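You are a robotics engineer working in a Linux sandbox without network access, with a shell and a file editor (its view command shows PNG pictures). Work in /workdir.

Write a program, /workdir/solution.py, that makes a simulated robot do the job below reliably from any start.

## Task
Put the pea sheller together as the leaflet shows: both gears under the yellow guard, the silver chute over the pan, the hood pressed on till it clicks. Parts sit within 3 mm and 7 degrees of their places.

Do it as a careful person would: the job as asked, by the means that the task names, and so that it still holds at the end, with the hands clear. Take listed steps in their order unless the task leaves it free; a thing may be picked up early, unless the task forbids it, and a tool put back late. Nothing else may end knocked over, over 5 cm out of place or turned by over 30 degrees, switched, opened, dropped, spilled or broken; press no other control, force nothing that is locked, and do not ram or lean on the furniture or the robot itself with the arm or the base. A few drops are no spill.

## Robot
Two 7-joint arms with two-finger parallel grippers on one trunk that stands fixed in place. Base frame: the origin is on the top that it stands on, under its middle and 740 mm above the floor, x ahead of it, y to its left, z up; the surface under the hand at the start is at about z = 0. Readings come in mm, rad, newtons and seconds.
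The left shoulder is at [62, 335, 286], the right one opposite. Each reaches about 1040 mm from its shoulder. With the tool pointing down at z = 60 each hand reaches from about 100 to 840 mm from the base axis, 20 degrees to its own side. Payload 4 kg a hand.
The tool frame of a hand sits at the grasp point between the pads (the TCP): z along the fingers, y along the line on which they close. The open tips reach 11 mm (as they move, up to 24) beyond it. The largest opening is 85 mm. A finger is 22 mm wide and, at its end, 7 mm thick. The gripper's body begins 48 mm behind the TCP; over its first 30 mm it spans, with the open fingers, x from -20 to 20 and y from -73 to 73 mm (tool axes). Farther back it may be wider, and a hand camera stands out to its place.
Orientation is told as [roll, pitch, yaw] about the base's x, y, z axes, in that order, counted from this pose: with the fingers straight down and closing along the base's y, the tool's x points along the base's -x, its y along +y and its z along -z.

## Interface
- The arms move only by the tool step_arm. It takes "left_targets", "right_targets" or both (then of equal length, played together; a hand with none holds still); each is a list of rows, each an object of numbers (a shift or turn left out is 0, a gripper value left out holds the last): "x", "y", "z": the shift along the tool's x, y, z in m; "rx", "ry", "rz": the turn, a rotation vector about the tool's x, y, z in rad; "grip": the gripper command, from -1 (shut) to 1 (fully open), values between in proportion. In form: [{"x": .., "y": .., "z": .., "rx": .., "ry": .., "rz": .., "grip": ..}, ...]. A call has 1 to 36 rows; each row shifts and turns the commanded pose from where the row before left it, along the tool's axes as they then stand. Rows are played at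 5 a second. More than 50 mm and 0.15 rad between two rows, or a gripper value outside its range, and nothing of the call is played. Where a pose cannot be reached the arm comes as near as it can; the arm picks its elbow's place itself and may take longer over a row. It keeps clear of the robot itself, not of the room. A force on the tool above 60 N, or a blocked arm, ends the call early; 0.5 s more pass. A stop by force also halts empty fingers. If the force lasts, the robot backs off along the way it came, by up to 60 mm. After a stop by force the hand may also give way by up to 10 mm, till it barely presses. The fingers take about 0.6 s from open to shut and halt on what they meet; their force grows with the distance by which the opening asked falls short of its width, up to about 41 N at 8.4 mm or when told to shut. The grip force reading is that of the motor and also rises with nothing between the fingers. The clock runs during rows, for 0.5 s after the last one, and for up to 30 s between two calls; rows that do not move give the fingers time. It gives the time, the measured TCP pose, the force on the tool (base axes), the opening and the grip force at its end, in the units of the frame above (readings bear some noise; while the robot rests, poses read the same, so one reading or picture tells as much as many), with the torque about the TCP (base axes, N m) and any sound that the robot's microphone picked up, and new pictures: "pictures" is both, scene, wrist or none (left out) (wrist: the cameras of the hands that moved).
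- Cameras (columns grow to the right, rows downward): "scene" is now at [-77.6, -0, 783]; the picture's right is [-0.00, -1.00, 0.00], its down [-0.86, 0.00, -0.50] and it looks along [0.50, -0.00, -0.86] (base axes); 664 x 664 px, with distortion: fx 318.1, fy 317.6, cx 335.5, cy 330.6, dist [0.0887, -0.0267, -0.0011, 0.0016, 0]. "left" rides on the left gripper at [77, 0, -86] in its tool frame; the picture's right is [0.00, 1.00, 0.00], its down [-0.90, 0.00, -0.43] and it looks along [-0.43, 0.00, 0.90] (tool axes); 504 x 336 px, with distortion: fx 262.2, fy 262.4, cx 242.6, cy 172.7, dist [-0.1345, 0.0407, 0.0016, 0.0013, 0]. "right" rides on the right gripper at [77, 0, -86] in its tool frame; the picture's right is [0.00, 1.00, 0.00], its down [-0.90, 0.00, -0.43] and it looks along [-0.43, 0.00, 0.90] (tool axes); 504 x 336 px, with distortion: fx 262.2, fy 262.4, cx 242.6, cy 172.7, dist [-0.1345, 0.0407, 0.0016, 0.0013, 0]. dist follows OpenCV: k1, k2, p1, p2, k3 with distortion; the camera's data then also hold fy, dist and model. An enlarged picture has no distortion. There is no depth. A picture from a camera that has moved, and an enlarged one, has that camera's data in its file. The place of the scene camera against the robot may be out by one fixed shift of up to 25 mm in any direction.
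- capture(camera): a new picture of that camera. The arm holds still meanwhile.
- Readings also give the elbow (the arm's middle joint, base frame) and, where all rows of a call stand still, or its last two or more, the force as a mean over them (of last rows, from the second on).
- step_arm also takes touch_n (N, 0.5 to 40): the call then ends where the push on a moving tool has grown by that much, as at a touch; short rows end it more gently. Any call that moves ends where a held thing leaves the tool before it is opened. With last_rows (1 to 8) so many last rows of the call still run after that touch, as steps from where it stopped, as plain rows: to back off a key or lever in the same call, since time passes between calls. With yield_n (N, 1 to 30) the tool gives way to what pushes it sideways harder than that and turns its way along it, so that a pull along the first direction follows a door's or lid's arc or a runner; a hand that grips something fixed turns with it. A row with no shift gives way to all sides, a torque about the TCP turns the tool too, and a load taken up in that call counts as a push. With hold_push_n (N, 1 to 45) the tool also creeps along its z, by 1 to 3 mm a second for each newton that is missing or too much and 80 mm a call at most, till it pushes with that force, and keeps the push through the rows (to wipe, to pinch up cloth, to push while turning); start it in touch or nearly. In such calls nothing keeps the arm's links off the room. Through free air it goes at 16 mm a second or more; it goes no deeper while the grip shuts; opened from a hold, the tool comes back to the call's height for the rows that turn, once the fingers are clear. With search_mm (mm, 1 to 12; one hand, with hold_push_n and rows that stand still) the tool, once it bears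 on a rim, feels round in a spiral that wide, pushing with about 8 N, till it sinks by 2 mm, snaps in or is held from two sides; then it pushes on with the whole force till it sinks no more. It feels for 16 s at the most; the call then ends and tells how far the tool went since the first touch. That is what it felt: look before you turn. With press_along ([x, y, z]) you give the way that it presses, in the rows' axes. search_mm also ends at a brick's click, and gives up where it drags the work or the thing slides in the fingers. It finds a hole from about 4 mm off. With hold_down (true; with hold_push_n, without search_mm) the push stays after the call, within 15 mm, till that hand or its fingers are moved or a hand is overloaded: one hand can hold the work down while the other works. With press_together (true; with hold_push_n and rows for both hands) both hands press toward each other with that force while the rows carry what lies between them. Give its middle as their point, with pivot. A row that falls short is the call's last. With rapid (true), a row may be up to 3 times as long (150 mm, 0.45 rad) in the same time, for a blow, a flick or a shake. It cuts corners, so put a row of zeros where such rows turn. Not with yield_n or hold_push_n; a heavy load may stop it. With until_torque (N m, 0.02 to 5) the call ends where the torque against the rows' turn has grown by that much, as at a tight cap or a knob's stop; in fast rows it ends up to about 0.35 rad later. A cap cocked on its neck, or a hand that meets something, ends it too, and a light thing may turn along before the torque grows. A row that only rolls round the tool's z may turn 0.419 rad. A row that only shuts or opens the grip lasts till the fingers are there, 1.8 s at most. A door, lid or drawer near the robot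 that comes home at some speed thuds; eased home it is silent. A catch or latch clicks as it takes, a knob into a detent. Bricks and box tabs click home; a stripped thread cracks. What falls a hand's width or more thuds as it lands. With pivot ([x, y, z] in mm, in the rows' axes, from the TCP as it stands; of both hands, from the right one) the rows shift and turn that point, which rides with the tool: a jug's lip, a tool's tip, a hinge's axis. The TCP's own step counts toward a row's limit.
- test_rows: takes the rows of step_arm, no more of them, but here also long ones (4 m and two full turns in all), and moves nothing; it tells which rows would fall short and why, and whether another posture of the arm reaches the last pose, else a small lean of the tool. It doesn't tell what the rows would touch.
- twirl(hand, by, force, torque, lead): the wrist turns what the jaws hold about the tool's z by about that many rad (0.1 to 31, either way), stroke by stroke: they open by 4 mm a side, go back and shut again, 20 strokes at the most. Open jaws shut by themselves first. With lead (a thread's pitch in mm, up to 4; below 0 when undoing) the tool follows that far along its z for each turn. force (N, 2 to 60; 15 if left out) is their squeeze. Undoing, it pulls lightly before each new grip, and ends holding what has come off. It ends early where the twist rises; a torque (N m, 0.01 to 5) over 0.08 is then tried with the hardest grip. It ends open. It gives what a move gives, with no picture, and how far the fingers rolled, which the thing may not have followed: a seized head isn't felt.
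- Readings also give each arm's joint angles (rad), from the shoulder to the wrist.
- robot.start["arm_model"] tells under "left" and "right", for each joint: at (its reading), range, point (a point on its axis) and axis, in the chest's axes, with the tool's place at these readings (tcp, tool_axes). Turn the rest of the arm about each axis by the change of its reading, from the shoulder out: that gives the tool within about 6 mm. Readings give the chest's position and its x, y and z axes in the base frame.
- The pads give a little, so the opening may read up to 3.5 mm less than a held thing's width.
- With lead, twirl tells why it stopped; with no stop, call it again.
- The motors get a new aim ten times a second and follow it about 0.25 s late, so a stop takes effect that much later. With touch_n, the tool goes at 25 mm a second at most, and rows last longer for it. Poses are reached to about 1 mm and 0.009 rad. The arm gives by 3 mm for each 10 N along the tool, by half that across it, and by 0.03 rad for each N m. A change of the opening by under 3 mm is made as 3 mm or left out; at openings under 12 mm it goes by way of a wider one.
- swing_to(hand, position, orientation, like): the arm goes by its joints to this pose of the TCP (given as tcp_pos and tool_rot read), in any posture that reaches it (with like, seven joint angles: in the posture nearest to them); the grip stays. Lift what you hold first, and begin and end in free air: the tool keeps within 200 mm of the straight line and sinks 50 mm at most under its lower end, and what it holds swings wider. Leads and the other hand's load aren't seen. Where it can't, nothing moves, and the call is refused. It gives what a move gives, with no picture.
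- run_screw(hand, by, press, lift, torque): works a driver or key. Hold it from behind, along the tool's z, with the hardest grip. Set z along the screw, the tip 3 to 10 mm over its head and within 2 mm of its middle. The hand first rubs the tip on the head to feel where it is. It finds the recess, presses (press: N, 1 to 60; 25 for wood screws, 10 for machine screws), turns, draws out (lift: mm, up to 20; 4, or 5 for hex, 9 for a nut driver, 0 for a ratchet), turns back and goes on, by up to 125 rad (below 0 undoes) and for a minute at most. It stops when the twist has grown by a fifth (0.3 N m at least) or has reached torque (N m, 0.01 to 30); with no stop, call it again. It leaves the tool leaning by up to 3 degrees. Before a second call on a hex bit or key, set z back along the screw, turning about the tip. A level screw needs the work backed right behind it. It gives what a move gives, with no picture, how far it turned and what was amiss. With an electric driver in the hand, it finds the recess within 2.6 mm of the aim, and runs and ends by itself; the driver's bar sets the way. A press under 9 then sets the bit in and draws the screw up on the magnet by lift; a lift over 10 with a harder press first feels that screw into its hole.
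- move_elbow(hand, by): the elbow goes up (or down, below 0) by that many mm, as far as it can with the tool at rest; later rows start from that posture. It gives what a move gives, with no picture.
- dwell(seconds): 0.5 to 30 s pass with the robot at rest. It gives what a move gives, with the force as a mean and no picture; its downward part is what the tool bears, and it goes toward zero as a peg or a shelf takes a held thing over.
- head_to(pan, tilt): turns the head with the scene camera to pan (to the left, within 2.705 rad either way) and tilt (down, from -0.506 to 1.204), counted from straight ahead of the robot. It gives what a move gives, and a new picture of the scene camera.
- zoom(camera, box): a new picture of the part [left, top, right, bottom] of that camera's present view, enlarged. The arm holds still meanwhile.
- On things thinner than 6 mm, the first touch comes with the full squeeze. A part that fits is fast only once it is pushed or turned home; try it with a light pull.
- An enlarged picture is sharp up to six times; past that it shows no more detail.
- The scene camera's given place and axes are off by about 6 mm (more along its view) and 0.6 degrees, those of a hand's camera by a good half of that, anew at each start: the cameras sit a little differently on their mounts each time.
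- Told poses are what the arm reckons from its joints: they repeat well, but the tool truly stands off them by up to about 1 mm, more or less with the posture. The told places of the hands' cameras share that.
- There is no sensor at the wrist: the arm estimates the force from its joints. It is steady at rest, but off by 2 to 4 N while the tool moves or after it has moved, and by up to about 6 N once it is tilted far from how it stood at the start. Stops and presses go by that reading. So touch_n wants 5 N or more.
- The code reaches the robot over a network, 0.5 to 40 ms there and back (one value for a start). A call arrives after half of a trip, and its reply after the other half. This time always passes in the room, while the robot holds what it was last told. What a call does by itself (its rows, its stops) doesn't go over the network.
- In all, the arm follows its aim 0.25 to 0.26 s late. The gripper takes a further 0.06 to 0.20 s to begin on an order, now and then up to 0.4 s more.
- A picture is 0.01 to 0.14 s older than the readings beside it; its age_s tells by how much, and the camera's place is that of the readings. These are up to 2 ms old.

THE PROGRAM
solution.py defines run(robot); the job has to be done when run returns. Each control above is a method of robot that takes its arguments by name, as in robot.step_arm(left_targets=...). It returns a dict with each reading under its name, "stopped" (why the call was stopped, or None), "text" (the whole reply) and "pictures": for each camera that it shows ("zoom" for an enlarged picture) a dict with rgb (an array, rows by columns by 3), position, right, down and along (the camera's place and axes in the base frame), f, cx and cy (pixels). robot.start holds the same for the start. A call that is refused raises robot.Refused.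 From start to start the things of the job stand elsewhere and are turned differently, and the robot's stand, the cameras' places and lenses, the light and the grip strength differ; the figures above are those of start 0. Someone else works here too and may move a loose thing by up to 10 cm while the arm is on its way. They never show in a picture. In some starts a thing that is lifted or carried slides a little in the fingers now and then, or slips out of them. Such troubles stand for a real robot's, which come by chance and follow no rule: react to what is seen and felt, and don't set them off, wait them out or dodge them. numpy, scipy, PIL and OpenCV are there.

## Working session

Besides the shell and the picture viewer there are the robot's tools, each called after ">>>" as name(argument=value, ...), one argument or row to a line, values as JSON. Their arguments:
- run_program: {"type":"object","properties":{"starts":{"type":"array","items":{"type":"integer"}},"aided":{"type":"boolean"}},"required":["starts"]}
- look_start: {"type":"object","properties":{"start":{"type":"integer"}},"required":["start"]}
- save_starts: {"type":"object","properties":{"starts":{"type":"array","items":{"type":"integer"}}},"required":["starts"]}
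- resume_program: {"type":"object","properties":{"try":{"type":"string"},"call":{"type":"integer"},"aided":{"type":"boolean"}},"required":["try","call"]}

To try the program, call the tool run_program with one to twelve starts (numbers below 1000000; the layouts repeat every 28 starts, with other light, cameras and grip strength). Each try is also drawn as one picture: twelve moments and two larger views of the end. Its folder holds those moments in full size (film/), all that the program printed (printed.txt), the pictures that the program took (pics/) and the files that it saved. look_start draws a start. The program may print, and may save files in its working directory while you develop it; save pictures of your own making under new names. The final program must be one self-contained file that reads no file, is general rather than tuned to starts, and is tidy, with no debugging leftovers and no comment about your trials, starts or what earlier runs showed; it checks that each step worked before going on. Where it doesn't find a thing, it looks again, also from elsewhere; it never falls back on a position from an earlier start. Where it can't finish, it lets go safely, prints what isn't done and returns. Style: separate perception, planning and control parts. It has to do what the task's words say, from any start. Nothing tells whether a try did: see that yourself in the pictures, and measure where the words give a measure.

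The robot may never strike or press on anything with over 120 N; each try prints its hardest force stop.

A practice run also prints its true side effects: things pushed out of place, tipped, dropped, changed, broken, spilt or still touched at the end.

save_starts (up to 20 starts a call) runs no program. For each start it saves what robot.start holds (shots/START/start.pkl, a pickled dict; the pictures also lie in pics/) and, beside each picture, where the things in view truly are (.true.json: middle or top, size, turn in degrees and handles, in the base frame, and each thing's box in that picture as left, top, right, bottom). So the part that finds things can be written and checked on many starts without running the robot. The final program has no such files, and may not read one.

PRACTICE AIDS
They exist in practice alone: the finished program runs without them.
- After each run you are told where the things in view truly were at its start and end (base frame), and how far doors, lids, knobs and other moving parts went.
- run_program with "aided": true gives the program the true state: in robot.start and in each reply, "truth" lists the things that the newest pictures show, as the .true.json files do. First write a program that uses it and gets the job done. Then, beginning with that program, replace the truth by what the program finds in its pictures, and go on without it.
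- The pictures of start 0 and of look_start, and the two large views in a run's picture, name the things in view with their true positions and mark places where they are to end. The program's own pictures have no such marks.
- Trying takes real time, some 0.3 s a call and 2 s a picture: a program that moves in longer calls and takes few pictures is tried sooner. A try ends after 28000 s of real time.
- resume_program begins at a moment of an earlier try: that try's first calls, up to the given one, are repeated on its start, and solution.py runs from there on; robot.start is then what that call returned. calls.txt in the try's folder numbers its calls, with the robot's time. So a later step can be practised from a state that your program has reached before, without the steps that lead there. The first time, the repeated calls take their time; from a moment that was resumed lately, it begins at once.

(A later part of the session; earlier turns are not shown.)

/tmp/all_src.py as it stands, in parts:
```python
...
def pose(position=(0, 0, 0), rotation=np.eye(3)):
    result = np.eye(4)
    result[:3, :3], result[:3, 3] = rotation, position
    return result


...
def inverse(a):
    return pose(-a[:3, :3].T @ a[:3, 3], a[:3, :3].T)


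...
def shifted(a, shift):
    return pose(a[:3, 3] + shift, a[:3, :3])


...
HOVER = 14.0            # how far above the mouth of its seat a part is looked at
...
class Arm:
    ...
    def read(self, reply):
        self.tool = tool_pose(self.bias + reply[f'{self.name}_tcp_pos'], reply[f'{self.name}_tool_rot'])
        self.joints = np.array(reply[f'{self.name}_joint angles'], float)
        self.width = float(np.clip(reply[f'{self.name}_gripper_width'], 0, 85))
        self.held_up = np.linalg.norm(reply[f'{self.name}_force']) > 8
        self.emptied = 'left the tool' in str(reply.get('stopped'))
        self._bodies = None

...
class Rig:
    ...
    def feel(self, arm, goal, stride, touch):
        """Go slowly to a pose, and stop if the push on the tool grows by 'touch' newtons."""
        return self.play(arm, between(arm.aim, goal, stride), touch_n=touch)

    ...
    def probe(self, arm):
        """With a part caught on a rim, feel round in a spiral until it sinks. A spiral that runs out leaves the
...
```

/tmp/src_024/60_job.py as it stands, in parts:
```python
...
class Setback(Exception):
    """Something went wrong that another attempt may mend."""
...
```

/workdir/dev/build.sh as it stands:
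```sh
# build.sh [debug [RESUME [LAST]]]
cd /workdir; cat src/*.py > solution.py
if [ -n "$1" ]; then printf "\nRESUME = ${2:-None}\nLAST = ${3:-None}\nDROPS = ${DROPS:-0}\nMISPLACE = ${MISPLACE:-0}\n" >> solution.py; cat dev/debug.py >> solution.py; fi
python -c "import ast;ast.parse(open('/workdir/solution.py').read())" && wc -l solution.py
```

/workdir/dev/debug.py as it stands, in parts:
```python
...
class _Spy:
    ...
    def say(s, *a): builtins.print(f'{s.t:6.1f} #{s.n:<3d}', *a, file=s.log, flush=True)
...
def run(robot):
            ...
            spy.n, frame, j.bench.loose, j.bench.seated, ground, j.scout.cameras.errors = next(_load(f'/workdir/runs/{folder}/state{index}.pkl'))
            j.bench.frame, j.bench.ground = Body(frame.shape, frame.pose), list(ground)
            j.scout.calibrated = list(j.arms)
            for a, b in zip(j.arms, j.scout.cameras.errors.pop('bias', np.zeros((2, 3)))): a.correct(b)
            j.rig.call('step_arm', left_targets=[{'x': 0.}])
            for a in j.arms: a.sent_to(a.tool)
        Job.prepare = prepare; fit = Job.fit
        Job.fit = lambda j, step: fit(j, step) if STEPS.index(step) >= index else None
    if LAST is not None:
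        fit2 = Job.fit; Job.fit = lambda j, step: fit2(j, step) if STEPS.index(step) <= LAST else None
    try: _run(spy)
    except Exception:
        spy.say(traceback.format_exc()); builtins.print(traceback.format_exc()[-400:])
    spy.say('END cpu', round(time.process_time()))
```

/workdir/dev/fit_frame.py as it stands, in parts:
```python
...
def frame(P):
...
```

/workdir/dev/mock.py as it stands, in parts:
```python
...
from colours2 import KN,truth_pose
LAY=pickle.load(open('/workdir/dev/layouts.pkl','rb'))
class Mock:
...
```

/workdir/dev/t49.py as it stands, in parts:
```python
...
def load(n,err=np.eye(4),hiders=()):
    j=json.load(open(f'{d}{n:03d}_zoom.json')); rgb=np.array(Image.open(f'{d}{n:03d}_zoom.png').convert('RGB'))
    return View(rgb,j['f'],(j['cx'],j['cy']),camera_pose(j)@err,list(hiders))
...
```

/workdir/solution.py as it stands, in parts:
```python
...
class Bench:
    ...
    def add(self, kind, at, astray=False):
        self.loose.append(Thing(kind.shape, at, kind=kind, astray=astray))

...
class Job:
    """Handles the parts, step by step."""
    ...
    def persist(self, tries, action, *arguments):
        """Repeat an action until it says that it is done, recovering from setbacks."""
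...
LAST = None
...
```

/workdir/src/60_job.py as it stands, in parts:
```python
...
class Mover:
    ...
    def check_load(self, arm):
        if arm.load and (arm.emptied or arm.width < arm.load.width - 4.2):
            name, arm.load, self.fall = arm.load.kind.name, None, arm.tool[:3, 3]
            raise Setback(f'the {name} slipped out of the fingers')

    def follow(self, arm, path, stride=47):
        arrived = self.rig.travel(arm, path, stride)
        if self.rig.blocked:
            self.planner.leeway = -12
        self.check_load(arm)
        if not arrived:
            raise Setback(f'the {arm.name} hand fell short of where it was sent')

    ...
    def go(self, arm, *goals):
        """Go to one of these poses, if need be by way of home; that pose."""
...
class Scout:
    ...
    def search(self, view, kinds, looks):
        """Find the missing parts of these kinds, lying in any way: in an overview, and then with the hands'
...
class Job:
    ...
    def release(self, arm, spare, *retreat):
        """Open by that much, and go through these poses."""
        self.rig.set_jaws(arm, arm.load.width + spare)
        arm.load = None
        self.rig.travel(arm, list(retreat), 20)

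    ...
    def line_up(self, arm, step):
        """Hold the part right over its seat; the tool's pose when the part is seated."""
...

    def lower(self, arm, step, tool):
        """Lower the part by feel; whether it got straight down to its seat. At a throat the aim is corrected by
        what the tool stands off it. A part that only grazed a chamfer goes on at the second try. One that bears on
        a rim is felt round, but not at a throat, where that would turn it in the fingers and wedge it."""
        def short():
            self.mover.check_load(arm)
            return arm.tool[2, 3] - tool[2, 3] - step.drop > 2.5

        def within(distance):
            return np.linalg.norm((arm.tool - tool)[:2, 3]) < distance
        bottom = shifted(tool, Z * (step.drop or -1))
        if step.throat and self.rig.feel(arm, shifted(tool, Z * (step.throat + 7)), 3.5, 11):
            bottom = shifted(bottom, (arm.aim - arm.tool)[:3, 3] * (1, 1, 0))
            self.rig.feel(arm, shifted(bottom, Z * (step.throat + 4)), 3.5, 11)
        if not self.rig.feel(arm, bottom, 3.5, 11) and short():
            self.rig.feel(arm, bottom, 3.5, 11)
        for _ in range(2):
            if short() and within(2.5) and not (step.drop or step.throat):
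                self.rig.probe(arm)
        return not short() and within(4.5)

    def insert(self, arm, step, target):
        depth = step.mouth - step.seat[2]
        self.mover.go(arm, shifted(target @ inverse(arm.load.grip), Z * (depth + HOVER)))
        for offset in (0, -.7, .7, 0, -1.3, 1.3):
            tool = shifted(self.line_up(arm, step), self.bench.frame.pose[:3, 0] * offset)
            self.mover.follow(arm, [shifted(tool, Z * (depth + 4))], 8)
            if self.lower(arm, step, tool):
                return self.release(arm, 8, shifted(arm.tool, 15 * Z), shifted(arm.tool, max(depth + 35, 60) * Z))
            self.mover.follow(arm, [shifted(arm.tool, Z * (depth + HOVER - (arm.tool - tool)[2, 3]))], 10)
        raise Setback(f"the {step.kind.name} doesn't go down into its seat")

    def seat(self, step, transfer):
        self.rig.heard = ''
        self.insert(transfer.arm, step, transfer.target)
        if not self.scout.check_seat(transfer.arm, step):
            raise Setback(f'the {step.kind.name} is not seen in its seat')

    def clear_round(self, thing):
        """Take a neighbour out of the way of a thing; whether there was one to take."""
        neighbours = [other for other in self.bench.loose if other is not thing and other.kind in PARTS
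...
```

```bash
cd /workdir; for d in runs/048_*; do echo $d; grep "SWEEP\|PRINT\|locate_seated" $d/log.txt | cut -c13-140; done
```

```text
runs/048_start263
SWEEP hull chute right (0, 0) True 3 [-0.2 -1.1  0.4]
SWEEP hull chute right (0.6, 0) False 4 [-0.7 -0.8 14.9]
SWEEP hull chute right (-0.6, 0) True 4 [-0.3 -1.   0.8]
SWEEP hull chute right (1.1, 0) False 4 [ 0.3 -0.  15.9]
SWEEP hull chute right (-1.1, 0) True 3 [ 0.8 -0.9  0.5]
SWEEP hull chute right (0, 0.8) False 4 [ 0.8 -0.5 15.9]
SWEEP hull chute right (0, -0.8) True 4 [ 0.1 -1.1  1. ]
SWEEP hull chute right (1.6, 0) False 4 [-0.4 -0.1 16. ]
SWEEP hull chute right (-1.6, 0) True 4 [ 0.3 -1.4 -0.2]
   locate_seated hull chute 0.90 shown 0.91 at [490.3   23.55 103.09] err [-0.7  -1.45  1.09] yaw -0.0 tilt 3.3/4 off [ 0.67 -0.
SWEEP feed chute right (0, 0) True 3 [ 0.5 -0.5  0.6]
SWEEP feed chute right (0.6, 0) False 4 [ 0.7 -0.1 15.2]
SWEEP feed chute right (-0.6, 0) True 4 [ 0.8 -0.1 -0.1]
SWEEP feed chute right (1.1, 0) False 4 [ 0.9 -0.4 13.8]
SWEEP feed chute right (-1.1, 0) True 4 [ 1.2 -0.5 -0. ]
SWEEP feed chute right (0, 0.8) False 3 [ 0.8  0.8 59.3]
SWEEP feed chute right (0, -0.8) False 4 [ 0.3 -0.4 12.6]
SWEEP feed chute right (1.6, 0) False 4 [ 0.1 -0.4 15.7]
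SWEEP feed chute right (-1.6, 0) False 4 [ 0.  -0.7 13.6]
PRINT Setback: the feed chute sits badly in the fingers.
SWEEP feed chute right (0, 0) True 3 [ 0.5 -0.4  0.8]
SWEEP feed chute right (0.6, 0) False 4 [ 0.   0.  15.5]
SWEEP feed chute right (-0.6, 0) True 3 [0.2 0.3 0.5]
SWEEP feed chute right (1.1, 0) False 4 [ 0.1  0.4 16. ]
SWEEP feed chute right (-1.1, 0) False 4 [-0.1 -0.9 12.9]
SWEEP feed chute right (0, 0.8) False 3 [ 0.2  0.9 58.4]
SWEEP feed chute right (0, -0.8) True 3 [0.3 0.4 0. ]
SWEEP feed chute right (1.6, 0) False 4 [ 0.6 -0.7 12.9]
SWEEP feed chute right (-1.6, 0) False 4 [ 0.1 -0.7 12.8]
PRINT Setback: the feed chute sits badly in the fingers.
SWEEP feed chute right (0, 0) True 3 [0.1 0.2 1.3]
SWEEP feed chute right (0.6, 0) False 4 [-0.3 -0.2 14.9]
SWEEP feed chute right (-0.6, 0) True 3 [ 0.3 -0.1  0.7]
SWEEP feed chute right (1.1, 0) False 4 [ 0.7 -0.2 16.5]
SWEEP feed chute right (-1.1, 0) True 4 [ 0.1 -0.   0.6]
SWEEP feed chute right (0, 0.8) True 2 [-0.3 -0.3  0.9]
SWEEP feed chute right (0, -0.8) True 3 [-0.1  0.7  0.7]
SWEEP feed chute right (1.6, 0) False 4 [-0.  -0.2 15.5]
SWEEP feed chute right (-1.6, 0) False 4 [ 0.7 -0.  15. ]
   locate_seated feed chute 0.87 shown 0.93 at [488.98 -84.87 108.52] err [-1.02  0.13  1.52] yaw 0.1 tilt 3.5/4 off [-0.48 -0.4
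PRINT The pea sheller is put together, and its hood has clicked.
runs/048_start295
SWEEP hull chute right (0, 0) True 3 [ 0.1 -0.6  0.3]
SWEEP hull chute right (0.6, 0) False 4 [ 1.3 -0.5 15.8]
SWEEP hull chute right (-0.6, 0) True 3 [ 0.3 -0.9  0.8]
SWEEP hull chute right (1.1, 0) False 4 [-0.3 -0.9 14.2]
SWEEP hull chute right (-1.1, 0) False 4 [ 0.1 -0.3 16.6]
SWEEP hull chute right (0, 0.8) False 4 [ 0.5 -1.1 14.4]
SWEEP hull chute right (0, -0.8) False 4 [ 0.5 -0.1 14.2]
SWEEP hull chute right (1.6, 0) False 4 [ 0.2 -0.7 15.6]
SWEEP hull chute right (-1.6, 0) False 4 [-0.  -0.2 16.8]
   locate_seated hull chute 0.89 shown 0.92 at [489.64  24.7  103.21] err [-0.36 -0.3   1.21] yaw -0.1 tilt 2.5/4 off [-0.12 -0.
SWEEP feed chute right (0, 0) True 3 [0.5 0.2 1.2]
SWEEP feed chute right (0.6, 0) True 3 [-0.2  0.1  0.7]
SWEEP feed chute right (-0.6, 0) False 4 [-0.2  0.1 16.7]
SWEEP feed chute right (1.1, 0) False 4 [ 1.2  0.  16.2]
SWEEP feed chute right (-1.1, 0) False 4 [-0.1 -0.  16.1]
SWEEP feed chute right (0, 0.8) False 3 [ 0.8  1.5 61.7]
SWEEP feed chute right (0, -0.8) False 4 [ 0.7  0.2 14.4]
SWEEP feed chute right (1.6, 0) False 4 [ 0.5 -0.3 15.8]
SWEEP feed chute right (-1.6, 0) False 4 [ 0.6  0.1 16.2]
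   locate_seated feed chute 0.85 shown 0.92 at [490.29 -84.44 108.52] err [-0.71  0.56  1.52] yaw 0.0 tilt 3.2/4 off [ 0.25 -0.7
PRINT The pea sheller is put together, and its hood has clicked.
runs/048_start300
SWEEP hull chute left (0, 0) True 3 [-0.6  0.5  0.2]
SWEEP hull chute left (0.6, 0) True 3 [-0.3 -0.   0.1]
SWEEP hull chute left (-0.6, 0) True 3 [-1.   0.2  0.3]
SWEEP hull chute left (1.1, 0) False 4 [-0.3 -0.4 16.2]
SWEEP hull chute left (-1.1, 0) True 3 [-0.9 -0.   0.3]
SWEEP hull chute left (0, 0.8) False 4 [-0.6 -0.5 16. ]
SWEEP hull chute left (0, -0.8) True 3 [-0.3 -0.4  0.2]
SWEEP hull chute left (1.6, 0) False 4 [-0.3  0.2 15.6]
SWEEP hull chute left (-1.6, 0) True 3 [-0.3 -0.8  0.2]
   locate_seated hull chute 0.89 shown 0.93 at [323.85 -90.54 102.44] err [-1.15 -1.54  0.44] yaw -0.3 tilt 2.9/4 off [-0.34  0.
SWEEP feed chute right (0, 0) True 3 [ 0.5 -0.3  1.2]
SWEEP feed chute right (0.6, 0) True 3 [0.3 0.4 0.7]
SWEEP feed chute right (-0.6, 0) False 4 [ 0.2  0.9 15.8]
SWEEP feed chute right (1.1, 0) False 4 [-0.3  0.1 15.4]
SWEEP feed chute right (-1.1, 0) False 4 [-0.1  0.2 15.6]
SWEEP feed chute right (0, 0.8) True 3 [ 0.1 -0.6  1. ]
SWEEP feed chute right (0, -0.8) False 4 [ 0.2  1.2 15.6]
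SWEEP feed chute right (1.6, 0) False 4 [-0.   1.  15.5]
SWEEP feed chute right (-1.6, 0) False 4 [ 0.3  0.6 16. ]
   locate_seated feed chute 0.78 shown 0.87 at [215.22 -90.87 108.18] err [ 0.22 -0.87  1.18] yaw -0.1 tilt 3.0/4 off [-0.25 -0.
PRINT The pea sheller is put together, and its hood has clicked.
runs/048_start309
SWEEP hull chute right (0, 0) True 3 [-0.5 -0.1  1. ]
SWEEP hull chute right (0.6, 0) False 4 [ 0.5  0.2 14.6]
SWEEP hull chute right (-0.6, 0) False 4 [-0.1  0.3 14.5]
SWEEP hull chute right (1.1, 0) False 4 [ 0.2  0.7 13.3]
SWEEP hull chute right (-1.1, 0) True 3 [0.6 0.5 1.2]
SWEEP hull chute right (0, 0.8) True 3 [ 0.7 -0.2  0.6]
SWEEP hull chute right (0, -0.8) True 3 [0.7 0.6 0.8]
SWEEP hull chute right (1.6, 0) False 4 [-0.1  0.5 16.5]
SWEEP hull chute right (-1.6, 0) False 4 [ 0.5  0.4 13.8]
PRINT Setback: the hull chute sits badly in the fingers.
SWEEP hull chute left (0, 0) True 3 [ 0.5 -0.7  0.1]
SWEEP hull chute left (0.6, 0) True 3 [-0.2 -0.6  0.1]
SWEEP hull chute left (-0.6, 0) False 4 [ 0.3 -0.1 14.6]
SWEEP hull chute left (1.1, 0) False 4 [ 0.3 -1.1 14.9]
SWEEP hull chute left (-1.1, 0) False 4 [ 0.5 -0.3 13.9]
SWEEP hull chute left (0, 0.8) True 3 [ 0.1 -1.2  0.1]
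SWEEP hull chute left (0, -0.8) False 4 [ 0.8 -0.3 14. ]
SWEEP hull chute left (1.6, 0) False 4 [ 0.3 -0.3 14.8]
SWEEP hull chute left (-1.6, 0) False 4 [-0.5 -0.6 15.9]
   locate_seated hull chute 0.90 shown 0.90 at [390.8   24.31 102.92] err [-0.2  -0.69  0.92] yaw 0.0 tilt 3.2/4 off [ 0.6  -0.6
SWEEP feed chute left (0, 0) True 3 [-0.6 -0.3  0.2]
SWEEP feed chute left (0.6, 0) True 3 [-0.1 -0.3  0.3]
SWEEP feed chute left (-0.6, 0) True 3 [ 0.1 -0.2  0.3]
SWEEP feed chute left (1.1, 0) True 3 [-0.2 -0.5  0.3]
SWEEP feed chute left (-1.1, 0) False 4 [ 0.5 -0.6 12.5]
SWEEP feed chute left (0, 0.8) False 3 [-0.7 -0.4 55.1]
SWEEP feed chute left (0, -0.8) True 3 [0.7 0.5 0.2]
SWEEP feed chute left (1.6, 0) False 4 [ 0.4 -0.9 13.7]
PRINT Setback: the feed chute sits badly in the fingers.
SWEEP feed chute right (0, 0) True 3 [1.3 0.3 0.6]
SWEEP feed chute right (0.6, 0) True 3 [ 0.5 -0.   0.6]
SWEEP feed chute right (-0.6, 0) False 4 [ 0.5 -0.3 13.9]
SWEEP feed chute right (1.1, 0) False 4 [ 0.6  0.4 14.8]
SWEEP feed chute right (-1.1, 0) False 4 [ 0.4  0.1 17.9]
SWEEP feed chute right (0, 0.8) True 3 [ 0.7 -0.3  0.3]
SWEEP feed chute right (0, -0.8) True 3 [0.4 0.6 0.9]
SWEEP feed chute right (1.6, 0) False 4 [ 0.9 -0.  14.7]
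SWEEP feed chute right (-1.6, 0) False 4 [ 0.3 -0.2 14.6]
   locate_seated feed chute 0.80 shown 0.87 at [390.93 -84.08 108.62] err [-0.07  0.92  1.62] yaw -0.2 tilt 3.2/4 off [ 0.54 -0.
PRINT The pea sheller is put together, and its hood has clicked.
runs/048_start315
SWEEP hull chute left (0, 0) True 3 [-0.5 -0.5  0.4]
SWEEP hull chute left (0.6, 0) True 3 [-0.9 -0.1  0. ]
SWEEP hull chute left (-0.6, 0) True 3 [-0.7  0.1  0.2]
SWEEP hull chute left (1.1, 0) False 4 [-0.3 -0.6 14.4]
SWEEP hull chute left (-1.1, 0) False 4 [-0.2 -0.5 13.6]
SWEEP hull chute left (0, 0.8) True 3 [-1.5 -0.4  0.5]
SWEEP hull chute left (0, -0.8) True 3 [-0.3 -0.1  0.5]
SWEEP hull chute left (1.6, 0) False 4 [ 0.1 -0.5 14.2]
SWEEP hull chute left (-1.6, 0) False 4 [ 0.  -0.4 13.7]
   locate_seated hull chute 0.94 shown 0.93 at [ 374.24 -140.18  102.43] err [-0.76 -0.18  0.43] yaw -0.2 tilt 3.1/4 off [-0.24 
SWEEP feed chute right (0, 0) True 3 [ 0.1 -0.4  1.1]
SWEEP feed chute right (0.6, 0) True 3 [0.1 0.5 1.1]
SWEEP feed chute right (-0.6, 0) True 3 [-0.4  0.1  1.3]
SWEEP feed chute right (1.1, 0) False 4 [-0.1  0.5 18.7]
SWEEP feed chute right (-1.1, 0) False 4 [-0.8  0.3 14.1]
SWEEP feed chute right (0, 0.8) False 3 [ 1.1  0.5 60.1]
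SWEEP feed chute right (0, -0.8) True 3 [ 0.2 -0.4  1.1]
SWEEP feed chute right (1.6, 0) False 4 [-0.7 -0.5 13.6]
SWEEP feed chute right (-1.6, 0) False 4 [-0.4 -0.1 14.7]
   locate_seated feed chute 0.86 shown 0.92 at [ 265.01 -139.62  108.35] err [0.01 0.38 1.35] yaw -0.1 tilt 3.1/4 off [-0.76  0.
PRINT The pea sheller is put together, and its hood has clicked.
runs/048_start326
SWEEP hull chute right (0, 0) False 4 [ 0.9 -0.3 14.1]
SWEEP hull chute right (0.6, 0) True 3 [-0.7 -0.9  0.5]
SWEEP hull chute right (-0.6, 0) True 3 [ 0.2 -0.6  0.6]
SWEEP hull chute right (1.1, 0) False 4 [ 0.5  0.4 14.4]
SWEEP hull chute right (-1.1, 0) True 3 [ 0.1 -0.2  0.8]
SWEEP hull chute right (0, 0.8) True 4 [ 0.6 -1.5  0.2]
SWEEP hull chute right (0, -0.8) True 3 [0.5 0.2 0.8]
SWEEP hull chute right (1.6, 0) False 4 [ 0.6 -0.1 14.9]
SWEEP hull chute right (-1.6, 0) False 4 [ 0.4 -0.4 13.4]
PRINT Setback: the hull chute sits badly in the fingers.
SWEEP hull chute left (0, 0) True 3 [ 0.6 -0.5 -0.1]
SWEEP hull chute left (0.6, 0) False 4 [-0.2 -0.3 13.4]
SWEEP hull chute left (-0.6, 0) True 3 [-0.2  0.1  0.1]
SWEEP hull chute left (1.1, 0) False 4 [ 0.1 -0.2 15.6]
SWEEP hull chute left (-1.1, 0) False 4 [ 0.6  0.6 11. ]
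SWEEP hull chute left (0, 0.8) True 3 [-0.3 -0.5  0.4]
SWEEP hull chute left (0, -0.8) True 3 [ 0.5 -0.1  0.4]
SWEEP hull chute left (1.6, 0) False 4 [-0.1 -0.  12.3]
SWEEP hull chute left (-1.6, 0) False 4 [-0.   0.1 11.5]
PRINT Setback: the hull chute sits badly in the fingers.
SWEEP hull chute left (0, 0) False 4 [ 0.4  0.3 10.5]
SWEEP hull chute left (0.6, 0) False 4 [ 1.  -0.5 14.1]
SWEEP hull chute left (-0.6, 0) False 4 [ 0.2 -0.   3.6]
PRINT Setback: the hull chute sits badly in the fingers.
SWEEP hull chute left (0, 0) True 3 [ 0.2 -0.2  0.1]
SWEEP hull chute left (0.6, 0) False 4 [0.4 0.3 9. ]
SWEEP hull chute left (-0.6, 0) True 3 [ 0.2 -0.3 -0. ]
SWEEP hull chute left (1.1, 0) True 3 [-0.3 -0.6 -0.1]
SWEEP hull chute left (-1.1, 0) False 4 [0.2 0.1 8.6]
PRINT Setback: the hull chute sits badly in the fingers.
SWEEP hull chute left (0, 0) True 3 [ 0.8 -0.3  0.5]
SWEEP hull chute left (0.6, 0) False 4 [ 0.8  0.  12.7]
SWEEP hull chute left (-0.6, 0) True 3 [ 0.5 -0.1  0.1]
SWEEP hull chute left (1.1, 0) False 4 [ 0.8 -0.  14.9]
SWEEP hull chute left (-1.1, 0) False 4 [ 0.2  0.  13.1]
SWEEP hull chute left (0, 0.8) False 4 [ 0.6 -0.5 11.5]
SWEEP hull chute left (0, -0.8) True 3 [0.  0.3 0.7]
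SWEEP hull chute left (1.6, 0) False 4 [ 0.3 -0.3 15.4]
PRINT Setback: the hull chute sits badly in the fingers.
SWEEP hull chute left (0, 0) False 4 [ 0.6  0.2 11.2]
SWEEP hull chute left (0.6, 0) True 3 [ 0.1 -0.1  0.1]
SWEEP hull chute left (-0.6, 0) True 3 [ 0.2 -0.5  0.3]
SWEEP hull chute left (1.1, 0) False 4 [-0.1 -0.  14. ]
SWEEP hull chute left (-1.1, 0) False 4 [0.2 0.  3.7]
PRINT Setback: the hull chute sits badly in the fingers.
PRINT Stopped, as the hull chute sits badly in the fingers. Not in place: pea pan, bronze bearing, bronze bearing, crank roller,
```

```bash
cd /workdir; cat > dev/t53.py <<'E'
import glob,re,sys,collections
import numpy as np
np.set_printoptions(precision=2,suppress=True,linewidth=200)
num=lambda s:np.array([float(x) for x in re.findall(r'-?\d+\.?\d*(?:e-?\d+)?',s)])
R=[]
for f in sorted(glob.glob(f'runs/{sys.argv[1]}*/log.txt')):
    yaw90=int(f.split('start')[1][:3])%28 in (7,20)
    seq=[]
    for l in open(f):
        if 'locate_held' in l: seq=[]
        if ' feel ' in l: seq.append(num(l.split('off')[1].split('F')[0]))
        m=re.search(r'SWEEP (\w+) chute (\w+) \((.*?)\) (\w+) (\d) (.*)',l)
        if m and len(seq)>=3 and abs(seq[0][2])<3:
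            ax=(lambda v:np.array([-v[1],v[0]])) if yaw90 else (lambda v:v[:2])
            o=num(m[3]); R.append((f[9:-8],m[1],m[2],o,m[4]=='True',ax(seq[0]),ax(seq[1]-seq[0]),ax(num(m[6])),len(seq)))
e1=np.array([r[5] for r in R]); e2=np.array([r[6] for r in R]); e3=np.array([r[7] for r in R]); ok=np.array([r[4] for r in R]); o=np.array([r[3] for r in R])
print(len(R),'e1',e1.mean(0),e1.std(0),'e2',e2.mean(0),e2.std(0),'end',e3.mean(0),e3.std(0))
print('corr e1,e2',[np.corrcoef(e1[:,k],e2[:,k])[0,1].round(2) for k in (0,1)],'e2,end',[np.corrcoef(e2[:,k],e3[:,k])[0,1].round(2) for k in (0,1)],'e1,end',[np.corrcoef(e1[:,k],e3[:,k])[0,1].round(2) for k in (0,1)])
from scipy.optimize import minimize
from scipy.stats import norm
for name,x in (('offset',o[:,0]),('+e2',o[:,0]+e2[:,0]),('+e2/2',o[:,0]+e2[:,0]/2),('+end',o[:,0]+e3[:,0]),('+e1',o[:,0]+e1[:,0]),('-e1',o[:,0]-e1[:,0]),('+e2+end',o[:,0]+e2[:,0]/2+e3[:,0]/2)):
    def nll(p):
        P=np.clip(norm.cdf((p[0]+p[1]-x)/p[2])-norm.cdf((p[0]-p[1]-x)/p[2]),1e-3,1-1e-3); return -np.sum(np.log(np.where(ok,P,1-P)))
    r=minimize(nll,[0,.8,.4],method='Nelder-Mead'); print(name,'centre, half, sd',r.x,'nll',round(r.fun,1))
g=collections.defaultdict(list)
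for r in R: g[r[0],r[1],r[2]].append((round(r[3][0]+r[6][0],1),r[4]))
for k,v in g.items(): print(k,' '.join(f"{a}{'*' if b else ''}" for a,b in sorted(v)))
E
python dev/t53.py 048
```

```text
158 e1 [-0.14 -0.02] [0.5  0.45] e2 [0.02 0.03] [0.44 0.39] end [ 0.24 -0.23] [0.44 0.45]
corr e1,e2 [np.float64(-0.38), np.float64(-0.22)] e2,end [np.float64(0.34), np.float64(0.13)] e1,end [np.float64(-0.36), np.float64(-0.07)]
offset centre, half, sd [-0.21  0.69  0.54] nll 78.1
+e2 centre, half, sd [-0.23  0.83  0.63] nll 84.7
+e2/2 centre, half, sd [-0.22  0.74  0.51] nll 76.7
+end centre, half, sd [0.   0.73 0.47] nll 72.0
+e1 centre, half, sd [-0.46  0.93  0.97] nll 95.3
-e1 centre, half, sd [-0.01  0.75  0.7 ] nll 91.6
+e2+end centre, half, sd [-0.11  0.76  0.45] nll 71.4
('start263', 'hull', 'right') -1.7* -1.1* -0.5 -0.4* 0.2* 0.6 0.8 0.8* 1.9
('start263', 'feed', 'right') -2.0 -1.8 -1.7* -1.5 -1.4 -1.1* -1.0* -0.8* -0.7* -0.6* -0.2* -0.1* -0.1* 0.1* 0.4 0.5 0.5 0.7 0.8 1.0 1.2 1.2 1.3 1.8
('start295', 'hull', 'right') -1.8 -1.3 -0.5* -0.5* 0.3 0.4 0.6 1.2 1.6
('start295', 'feed', 'right') -1.5 -1.4 -1.3 -0.7* 0.4* 1.2 1.3 1.3
('start300', 'hull', 'left') -1.7* -1.6* -1.2* -0.0* 0.4* 0.7 0.9 1.0* 1.1
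('start300', 'feed', 'right') -1.3 -1.0 -0.7 -0.6 0.4* 0.9* 1.0 1.3* 1.8
('start309', 'hull', 'right') -2.3 -1.6* -0.6* -0.4 0.2* 0.5 0.6 1.1 1.4*
('start309', 'hull', 'left') -2.0 -1.3 -0.3 -0.3* 0.3* 0.5 0.7* 1.2 1.4
('start309', 'feed', 'left') -1.5 -0.8* -0.7* -0.6* 0.2* 0.7* 2.5
('start309', 'feed', 'right') -1.6 -1.5 -0.7 0.4* 0.7* 0.7* 0.8* 1.2 1.8
('start315', 'hull', 'left') -1.6 -0.8 -0.8* -0.2* -0.2* -0.1* 0.2* 1.4 1.7
('start315', 'feed', 'right') -1.9 -0.4 -0.2* 0.1* 0.1* 0.4* 1.1 2.0
('start326', 'hull', 'right') -1.2 -0.7* -0.6* -0.4* 0.1* 0.6* 0.9 1.2 1.5
('start326', 'hull', 'left') -2.0 -1.0 -1.0 -1.0* -0.9 -0.9 -0.9* -0.7* -0.6* -0.5 -0.5* 0.0* 0.2 0.2* 0.3 0.3* 0.4* 0.5 0.5 0.5* 0.6* 0.8 1.1 1.1 1.1 1.1* 1.2 1.6 1.7 2.2
```

```bash
cd /workdir; python - <<'E'
import sys; sys.path.insert(0,'/workdir/dev')
from ed import *
s=open('/workdir/src/60_job.py').read()
a=s.index('    def lower(self, arm, step, tool):'); b=s.index('    def seat(self, step, transfer):')
s=s[:a]+'''    def lower(self, arm, step, tool):
        """Lower the part by feel; whether it got straight down to its seat. A part that only grazed a chamfer goes
        on at the second try, and one that bears on a rim is felt round."""
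        def short():
            self.mover.check_load(arm)
            return arm.tool[2, 3] - tool[2, 3] - step.drop > 2.5

        def within(distance):
            return np.linalg.norm((arm.tool - tool)[:2, 3]) < distance
        bottom = shifted(tool, Z * (step.drop or -1))
        if not self.rig.feel(arm, bottom, 3.5, 11) and short():
            self.rig.feel(arm, bottom, 3.5, 11)
        for _ in range(2):
            if short() and within(2.5) and not step.drop:
                self.rig.probe(arm)
        return not short() and within(4.5)

    def ease_in(self, arm, step, tool):
        """Lower the part through a throat, where the aim is corrected for what the tool stands off it; whether it
        got down to its seat. The push stays light, as a firm one would turn it in the fingers and wedge it."""
        if not self.rig.feel(arm, shifted(tool, Z * (step.throat + 7)), 3, 8):
            return False
        bottom = shifted(tool, (arm.aim - arm.tool)[:3, 3] * (.6, .6, 0) - Z)
        self.rig.feel(arm, shifted(bottom, Z * (step.throat + 4)), 2, 7)
        for _ in range(2):
            self.rig.feel(arm, bottom, 2, 7)
            self.mover.check_load(arm)
            if arm.tool[2, 3] - tool[2, 3] < 1.8:
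                return True
        return False

    def insert(self, arm, step, target):
        depth, lower = step.mouth - step.seat[2], self.ease_in if step.throat else self.lower
        self.mover.go(arm, shifted(target @ inverse(arm.load.grip), Z * (depth + HOVER)))
        for offset in (0, -.4, .4, 0, -1, 1):
            tool = shifted(self.line_up(arm, step), self.bench.frame.pose[:3, 0] * offset)
            self.mover.follow(arm, [shifted(tool, Z * (depth + 4))], 8)
            if lower(arm, step, tool):
                return self.release(arm, 8, shifted(arm.tool, 15 * Z), shifted(arm.tool, max(depth + 35, 60) * Z))
            self.mover.follow(arm, [shifted(arm.tool, Z * (depth + HOVER - (arm.tool - tool)[2, 3]))], 10)
        raise Setback(f"the {step.kind.name} doesn't go down into its seat")

'''+s[b:]
open('/workdir/src/60_job.py','w').write(s)
E
grep -n "lower" dev/debug.py dev/mock.py
```

```text
dev/debug.py:145:    note(Job, 'lower', None, lambda j, r, arm, step, tool: f'{step.kind.name} {r} {(arm.tool - tool)[:3, 3]}')
dev/debug.py:167:        lower = Job.lower; todo = dict(MISPLACE)
dev/debug.py:168:        def lowered(j, arm, step, tool):
dev/debug.py:170:            if shift is None: return lower(j, arm, step, tool)
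dev/debug.py:173:        Job.lower = lowered
```

```bash
cd /workdir; sed -i "145a\\    note(Job, 'ease_in', None, lambda j, r, arm, step, tool: f'{step.kind.name} {r} {(arm.tool - tool)[:3, 3]}')" dev/debug.py; (cd dev; python t49.py | grep "right.*result"); sh dev/build.sh debug; python - <<'E'
s=open('/workdir/solution.py').read()
old="    if LAST is not None:\n"
assert s.count(old)==1
s=s.replace(old,'''    insert0 = Job.insert; swept = set()
    def sweep(j, arm, step, target):
        depth = step.mouth - step.seat[2]
        if step not in swept:
            swept.add(step)
            j.mover.go(arm, shifted(target @ inverse(arm.load.grip), Z * (depth + HOVER)))
            for offset in ((0, 0), (-.4, 0), (.4, 0), (0, 0), (1.4, 0), (-.2, 0), (-1.4, 0), (0, 0)):
                tool = shifted(j.line_up(arm, step), j.bench.frame.pose[:3, :2] @ offset)
                j.mover.follow(arm, [shifted(tool, Z * (depth + 4))], 8); n = spy.n
                ok = j.ease_in(arm, step, tool)
                spy.say('SWEEP', step.kind.name, arm.name, offset, bool(ok), spy.n - n, (arm.tool - tool)[:3, 3].round(1))
                j.mover.follow(arm, [shifted(arm.tool, Z * (depth + HOVER - (arm.tool - tool)[2, 3]))], 10)
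        return insert0(j, arm, step, target)
    Job.insert = sweep
    Job.fit = lambda j, step: j.persist(6, j.place, step) if step.throat else None
'''+old)
open('/workdir/solution.py','w').write(s)
E
```

```text
right 287 result 0.78 shown 0.95 [-0.63 -0.08  3.86] [-3.78  0.26 -0.19]
right 290 result 0.91 shown 0.96 [-1.47  0.86  3.68] [-6.95  0.59  0.01]
3156 solution.py
```

>>> run_program(
  starts=[326,309,263,295],
  aided=true,
)

```text
start 326: the program ran to its end; ended at 351 s after 195 calls; force stops 0; side effects: none; picture: runs/049_start326/film.png
truly, at the start (base frame, mm): pea pan middle [511.0, 106.0, 17.0], turned 60.0 degrees; bronze bearing middle [263.0, 34.0, 7.0], turned -41.0 degrees; bronze bearing middle [390.0, 240.0, 7.0], turned 140.0 degrees; nylon bearing middle [421.0, 133.0, 13.0], turned -145.0 degrees; nylon bearing middle [349.0, -55.0, 13.0], turned -157.0 degrees; pressure block middle [153.0, 83.0, 10.0], turned 140.0 degrees; pressure block middle [372.0, 83.0, 10.0], turned -159.0 degrees; crank roller middle [751.0, -152.0, 11.0], turned -34.0 degrees; plain roller middle [919.0, -24.0, 13.0], turned -158.0 degrees; feed chute middle [230.0, -312.0, 23.0], turned 73.0 degrees; hull chute middle [189.0, -55.0, 18.0], turned -11.0 degrees; gear guard middle [239.0, 150.0, 38.0], turned 120.0 degrees; roller hood middle [778.0, 90.0, 16.0], turned -90.0 degrees
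truly, at the end (base frame, mm): pea pan middle [511.0, 106.0, 17.0], turned 60.0 degrees; bronze bearing middle [263.0, 34.0, 7.0], turned -41.0 degrees; bronze bearing middle [390.0, 240.0, 7.0], turned 140.0 degrees; nylon bearing middle [421.0, 133.0, 13.0], turned -145.0 degrees; nylon bearing middle [349.0, -55.0, 13.0], turned -157.0 degrees; pressure block middle [153.0, 83.0, 10.0], turned 140.0 degrees; pressure block middle [372.0, 83.0, 10.0], turned -159.0 degrees; crank roller middle [751.0, -152.0, 11.0], turned -34.0 degrees; plain roller middle [919.0, -24.0, 13.0], turned -158.0 degrees; feed chute middle [490.0, -85.0, 107.0], turned 0.0 degrees; hull chute middle [490.0, 25.0, 102.0], turned 0.0 degrees; gear guard middle [239.0, 150.0, 38.0], turned 120.0 degrees; roller hood middle [778.0, 90.0, 16.0], turned -90.0 degrees

start 309: the program ran to its end; ended at 370 s after 201 calls; force stops 0; side effects: none; picture: runs/049_start309/film.png
truly, at the start (base frame, mm): pea pan middle [307.0, 151.0, 17.0], turned -75.0 degrees; bronze bearing middle [342.0, -256.0, 7.0], turned -114.0 degrees; bronze bearing middle [132.0, -28.0, 7.0], turned -97.0 degrees; nylon bearing middle [228.0, -53.0, 13.0], turned -55.0 degrees; nylon bearing middle [525.0, -154.0, 13.0], turned 42.0 degrees; pressure block middle [139.0, -80.0, 10.0], turned -132.0 degrees; pressure block middle [284.0, -212.0, 10.0], turned -53.0 degrees; crank roller middle [675.0, -226.0, 11.0], turned 9.0 degrees; plain roller middle [543.0, -40.0, 13.0], turned -113.0 degrees; feed chute middle [62.0, -175.0, 23.0], turned -11.0 degrees; hull chute middle [28.0, 128.0, 18.0], turned 117.0 degrees; gear guard middle [196.0, 30.0, 38.0], turned 116.0 degrees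; roller hood middle [851.0, -21.0, 16.0], turned 87.0 degrees; leaflet middle [621.0, 311.0, 133.0], turned 4.0 degrees
truly, at the end (base frame, mm): pea pan middle [307.0, 151.0, 17.0], turned -75.0 degrees; bronze bearing middle [342.0, -256.0, 7.0], turned -114.0 degrees; bronze bearing middle [132.0, -28.0, 7.0], turned -97.0 degrees; nylon bearing middle [228.0, -53.0, 13.0], turned -55.0 degrees; nylon bearing middle [525.0, -154.0, 13.0], turned 42.0 degrees; pressure block middle [139.0, -80.0, 10.0], turned -132.0 degrees; pressure block middle [284.0, -212.0, 10.0], turned -53.0 degrees; crank roller middle [675.0, -226.0, 11.0], turned 9.0 degrees; plain roller middle [543.0, -40.0, 13.0], turned -113.0 degrees; feed chute middle [390.0, -85.0, 107.0], turned 0.0 degrees; hull chute middle [390.0, 25.0, 102.0], turned 0.0 degrees; gear guard middle [196.0, 30.0, 38.0], turned 116.0 degrees; roller hood middle [851.0, -21.0, 16.0], turned 87.0 degrees

start 263: the program ran to its end; ended at 275 s after 165 calls; force stops 0; side effects: none; picture: runs/049_start263/film.png
truly, at the start (base frame, mm): pea pan middle [678.0, 105.0, 17.0], turned -105.0 degrees; bronze bearing middle [513.0, -319.0, 7.0], turned 21.0 degrees; bronze bearing middle [328.0, 59.0, 7.0], turned -35.0 degrees; nylon bearing middle [195.0, -130.0, 13.0], turned 71.0 degrees; nylon bearing middle [137.0, -74.0, 13.0], turned -171.0 degrees; pressure block middle [492.0, -263.0, 10.0], turned 162.0 degrees; pressure block middle [270.0, -173.0, 10.0], turned 12.0 degrees; crank roller middle [744.0, -122.0, 11.0], turned -16.0 degrees; plain roller middle [450.0, 92.0, 13.0], turned -150.0 degrees; feed chute middle [257.0, -23.0, 23.0], turned 84.0 degrees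; hull chute middle [121.0, 87.0, 18.0], turned 34.0 degrees; gear guard middle [264.0, 114.0, 38.0], turned 24.0 degrees; roller hood middle [888.0, 49.0, 16.0], turned 142.0 degrees
truly, at the end (base frame, mm): pea pan middle [678.0, 105.0, 17.0], turned -105.0 degrees; bronze bearing middle [513.0, -319.0, 7.0], turned 21.0 degrees; bronze bearing middle [328.0, 59.0, 7.0], turned -35.0 degrees; nylon bearing middle [195.0, -130.0, 13.0], turned 71.0 degrees; nylon bearing middle [137.0, -74.0, 13.0], turned -171.0 degrees; pressure block middle [492.0, -263.0, 10.0], turned 162.0 degrees; pressure block middle [270.0, -173.0, 10.0], turned 12.0 degrees; crank roller middle [744.0, -122.0, 11.0], turned -16.0 degrees; plain roller middle [450.0, 92.0, 13.0], turned -150.0 degrees; feed chute middle [490.0, -85.0, 107.0], turned 0.0 degrees; hull chute middle [490.0, 25.0, 102.0], turned 0.0 degrees; gear guard middle [264.0, 114.0, 38.0], turned 24.0 degrees; roller hood middle [888.0, 49.0, 16.0], turned 142.0 degrees

start 295: the program ran to its end; ended at 347 s after 190 calls; force stops 0; side effects: none; picture: runs/049_start295/film.png
truly, at the start (base frame, mm): pea pan middle [689.0, -196.0, 17.0], turned -180.0 degrees; bronze bearing middle [311.0, -68.0, 7.0], turned 27.0 degrees; bronze bearing middle [288.0, -145.0, 7.0], turned -154.0 degrees; nylon bearing middle [599.0, -195.0, 13.0], turned -38.0 degrees; nylon bearing middle [411.0, 192.0, 13.0], turned 145.0 degrees; pressure block middle [477.0, 95.0, 10.0], turned 96.0 degrees; pressure block middle [261.0, -27.0, 10.0], turned -119.0 degrees; crank roller middle [856.0, -134.0, 11.0], turned -13.0 degrees; plain roller middle [777.0, 30.0, 13.0], turned -177.0 degrees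; feed chute middle [270.0, 259.0, 23.0], turned 155.0 degrees; hull chute middle [184.0, 122.0, 18.0], turned -69.0 degrees; gear guard middle [392.0, -247.0, 38.0], turned -175.0 degrees; roller hood middle [930.0, -24.0, 16.0], turned 5.0 degrees; leaflet middle [719.0, 251.0, 133.0], turned 5.0 degrees
truly, at the end (base frame, mm): pea pan middle [689.0, -196.0, 17.0], turned -180.0 degrees; bronze bearing middle [311.0, -68.0, 7.0], turned 27.0 degrees; bronze bearing middle [288.0, -145.0, 7.0], turned -154.0 degrees; nylon bearing middle [599.0, -195.0, 13.0], turned -38.0 degrees; nylon bearing middle [411.0, 192.0, 13.0], turned 145.0 degrees; pressure block middle [477.0, 95.0, 10.0], turned 96.0 degrees; pressure block middle [261.0, -27.0, 10.0], turned -119.0 degrees; crank roller middle [856.0, -134.0, 11.0], turned -13.0 degrees; plain roller middle [777.0, 30.0, 13.0], turned -177.0 degrees; feed chute middle [490.0, -85.0, 107.0], turned 0.0 degrees; hull chute middle [491.0, 25.0, 102.0], turned 0.0 degrees; gear guard middle [392.0, -247.0, 38.0], turned -175.0 degrees; roller hood middle [930.0, -24.0, 16.0], turned 5.0 degrees
```

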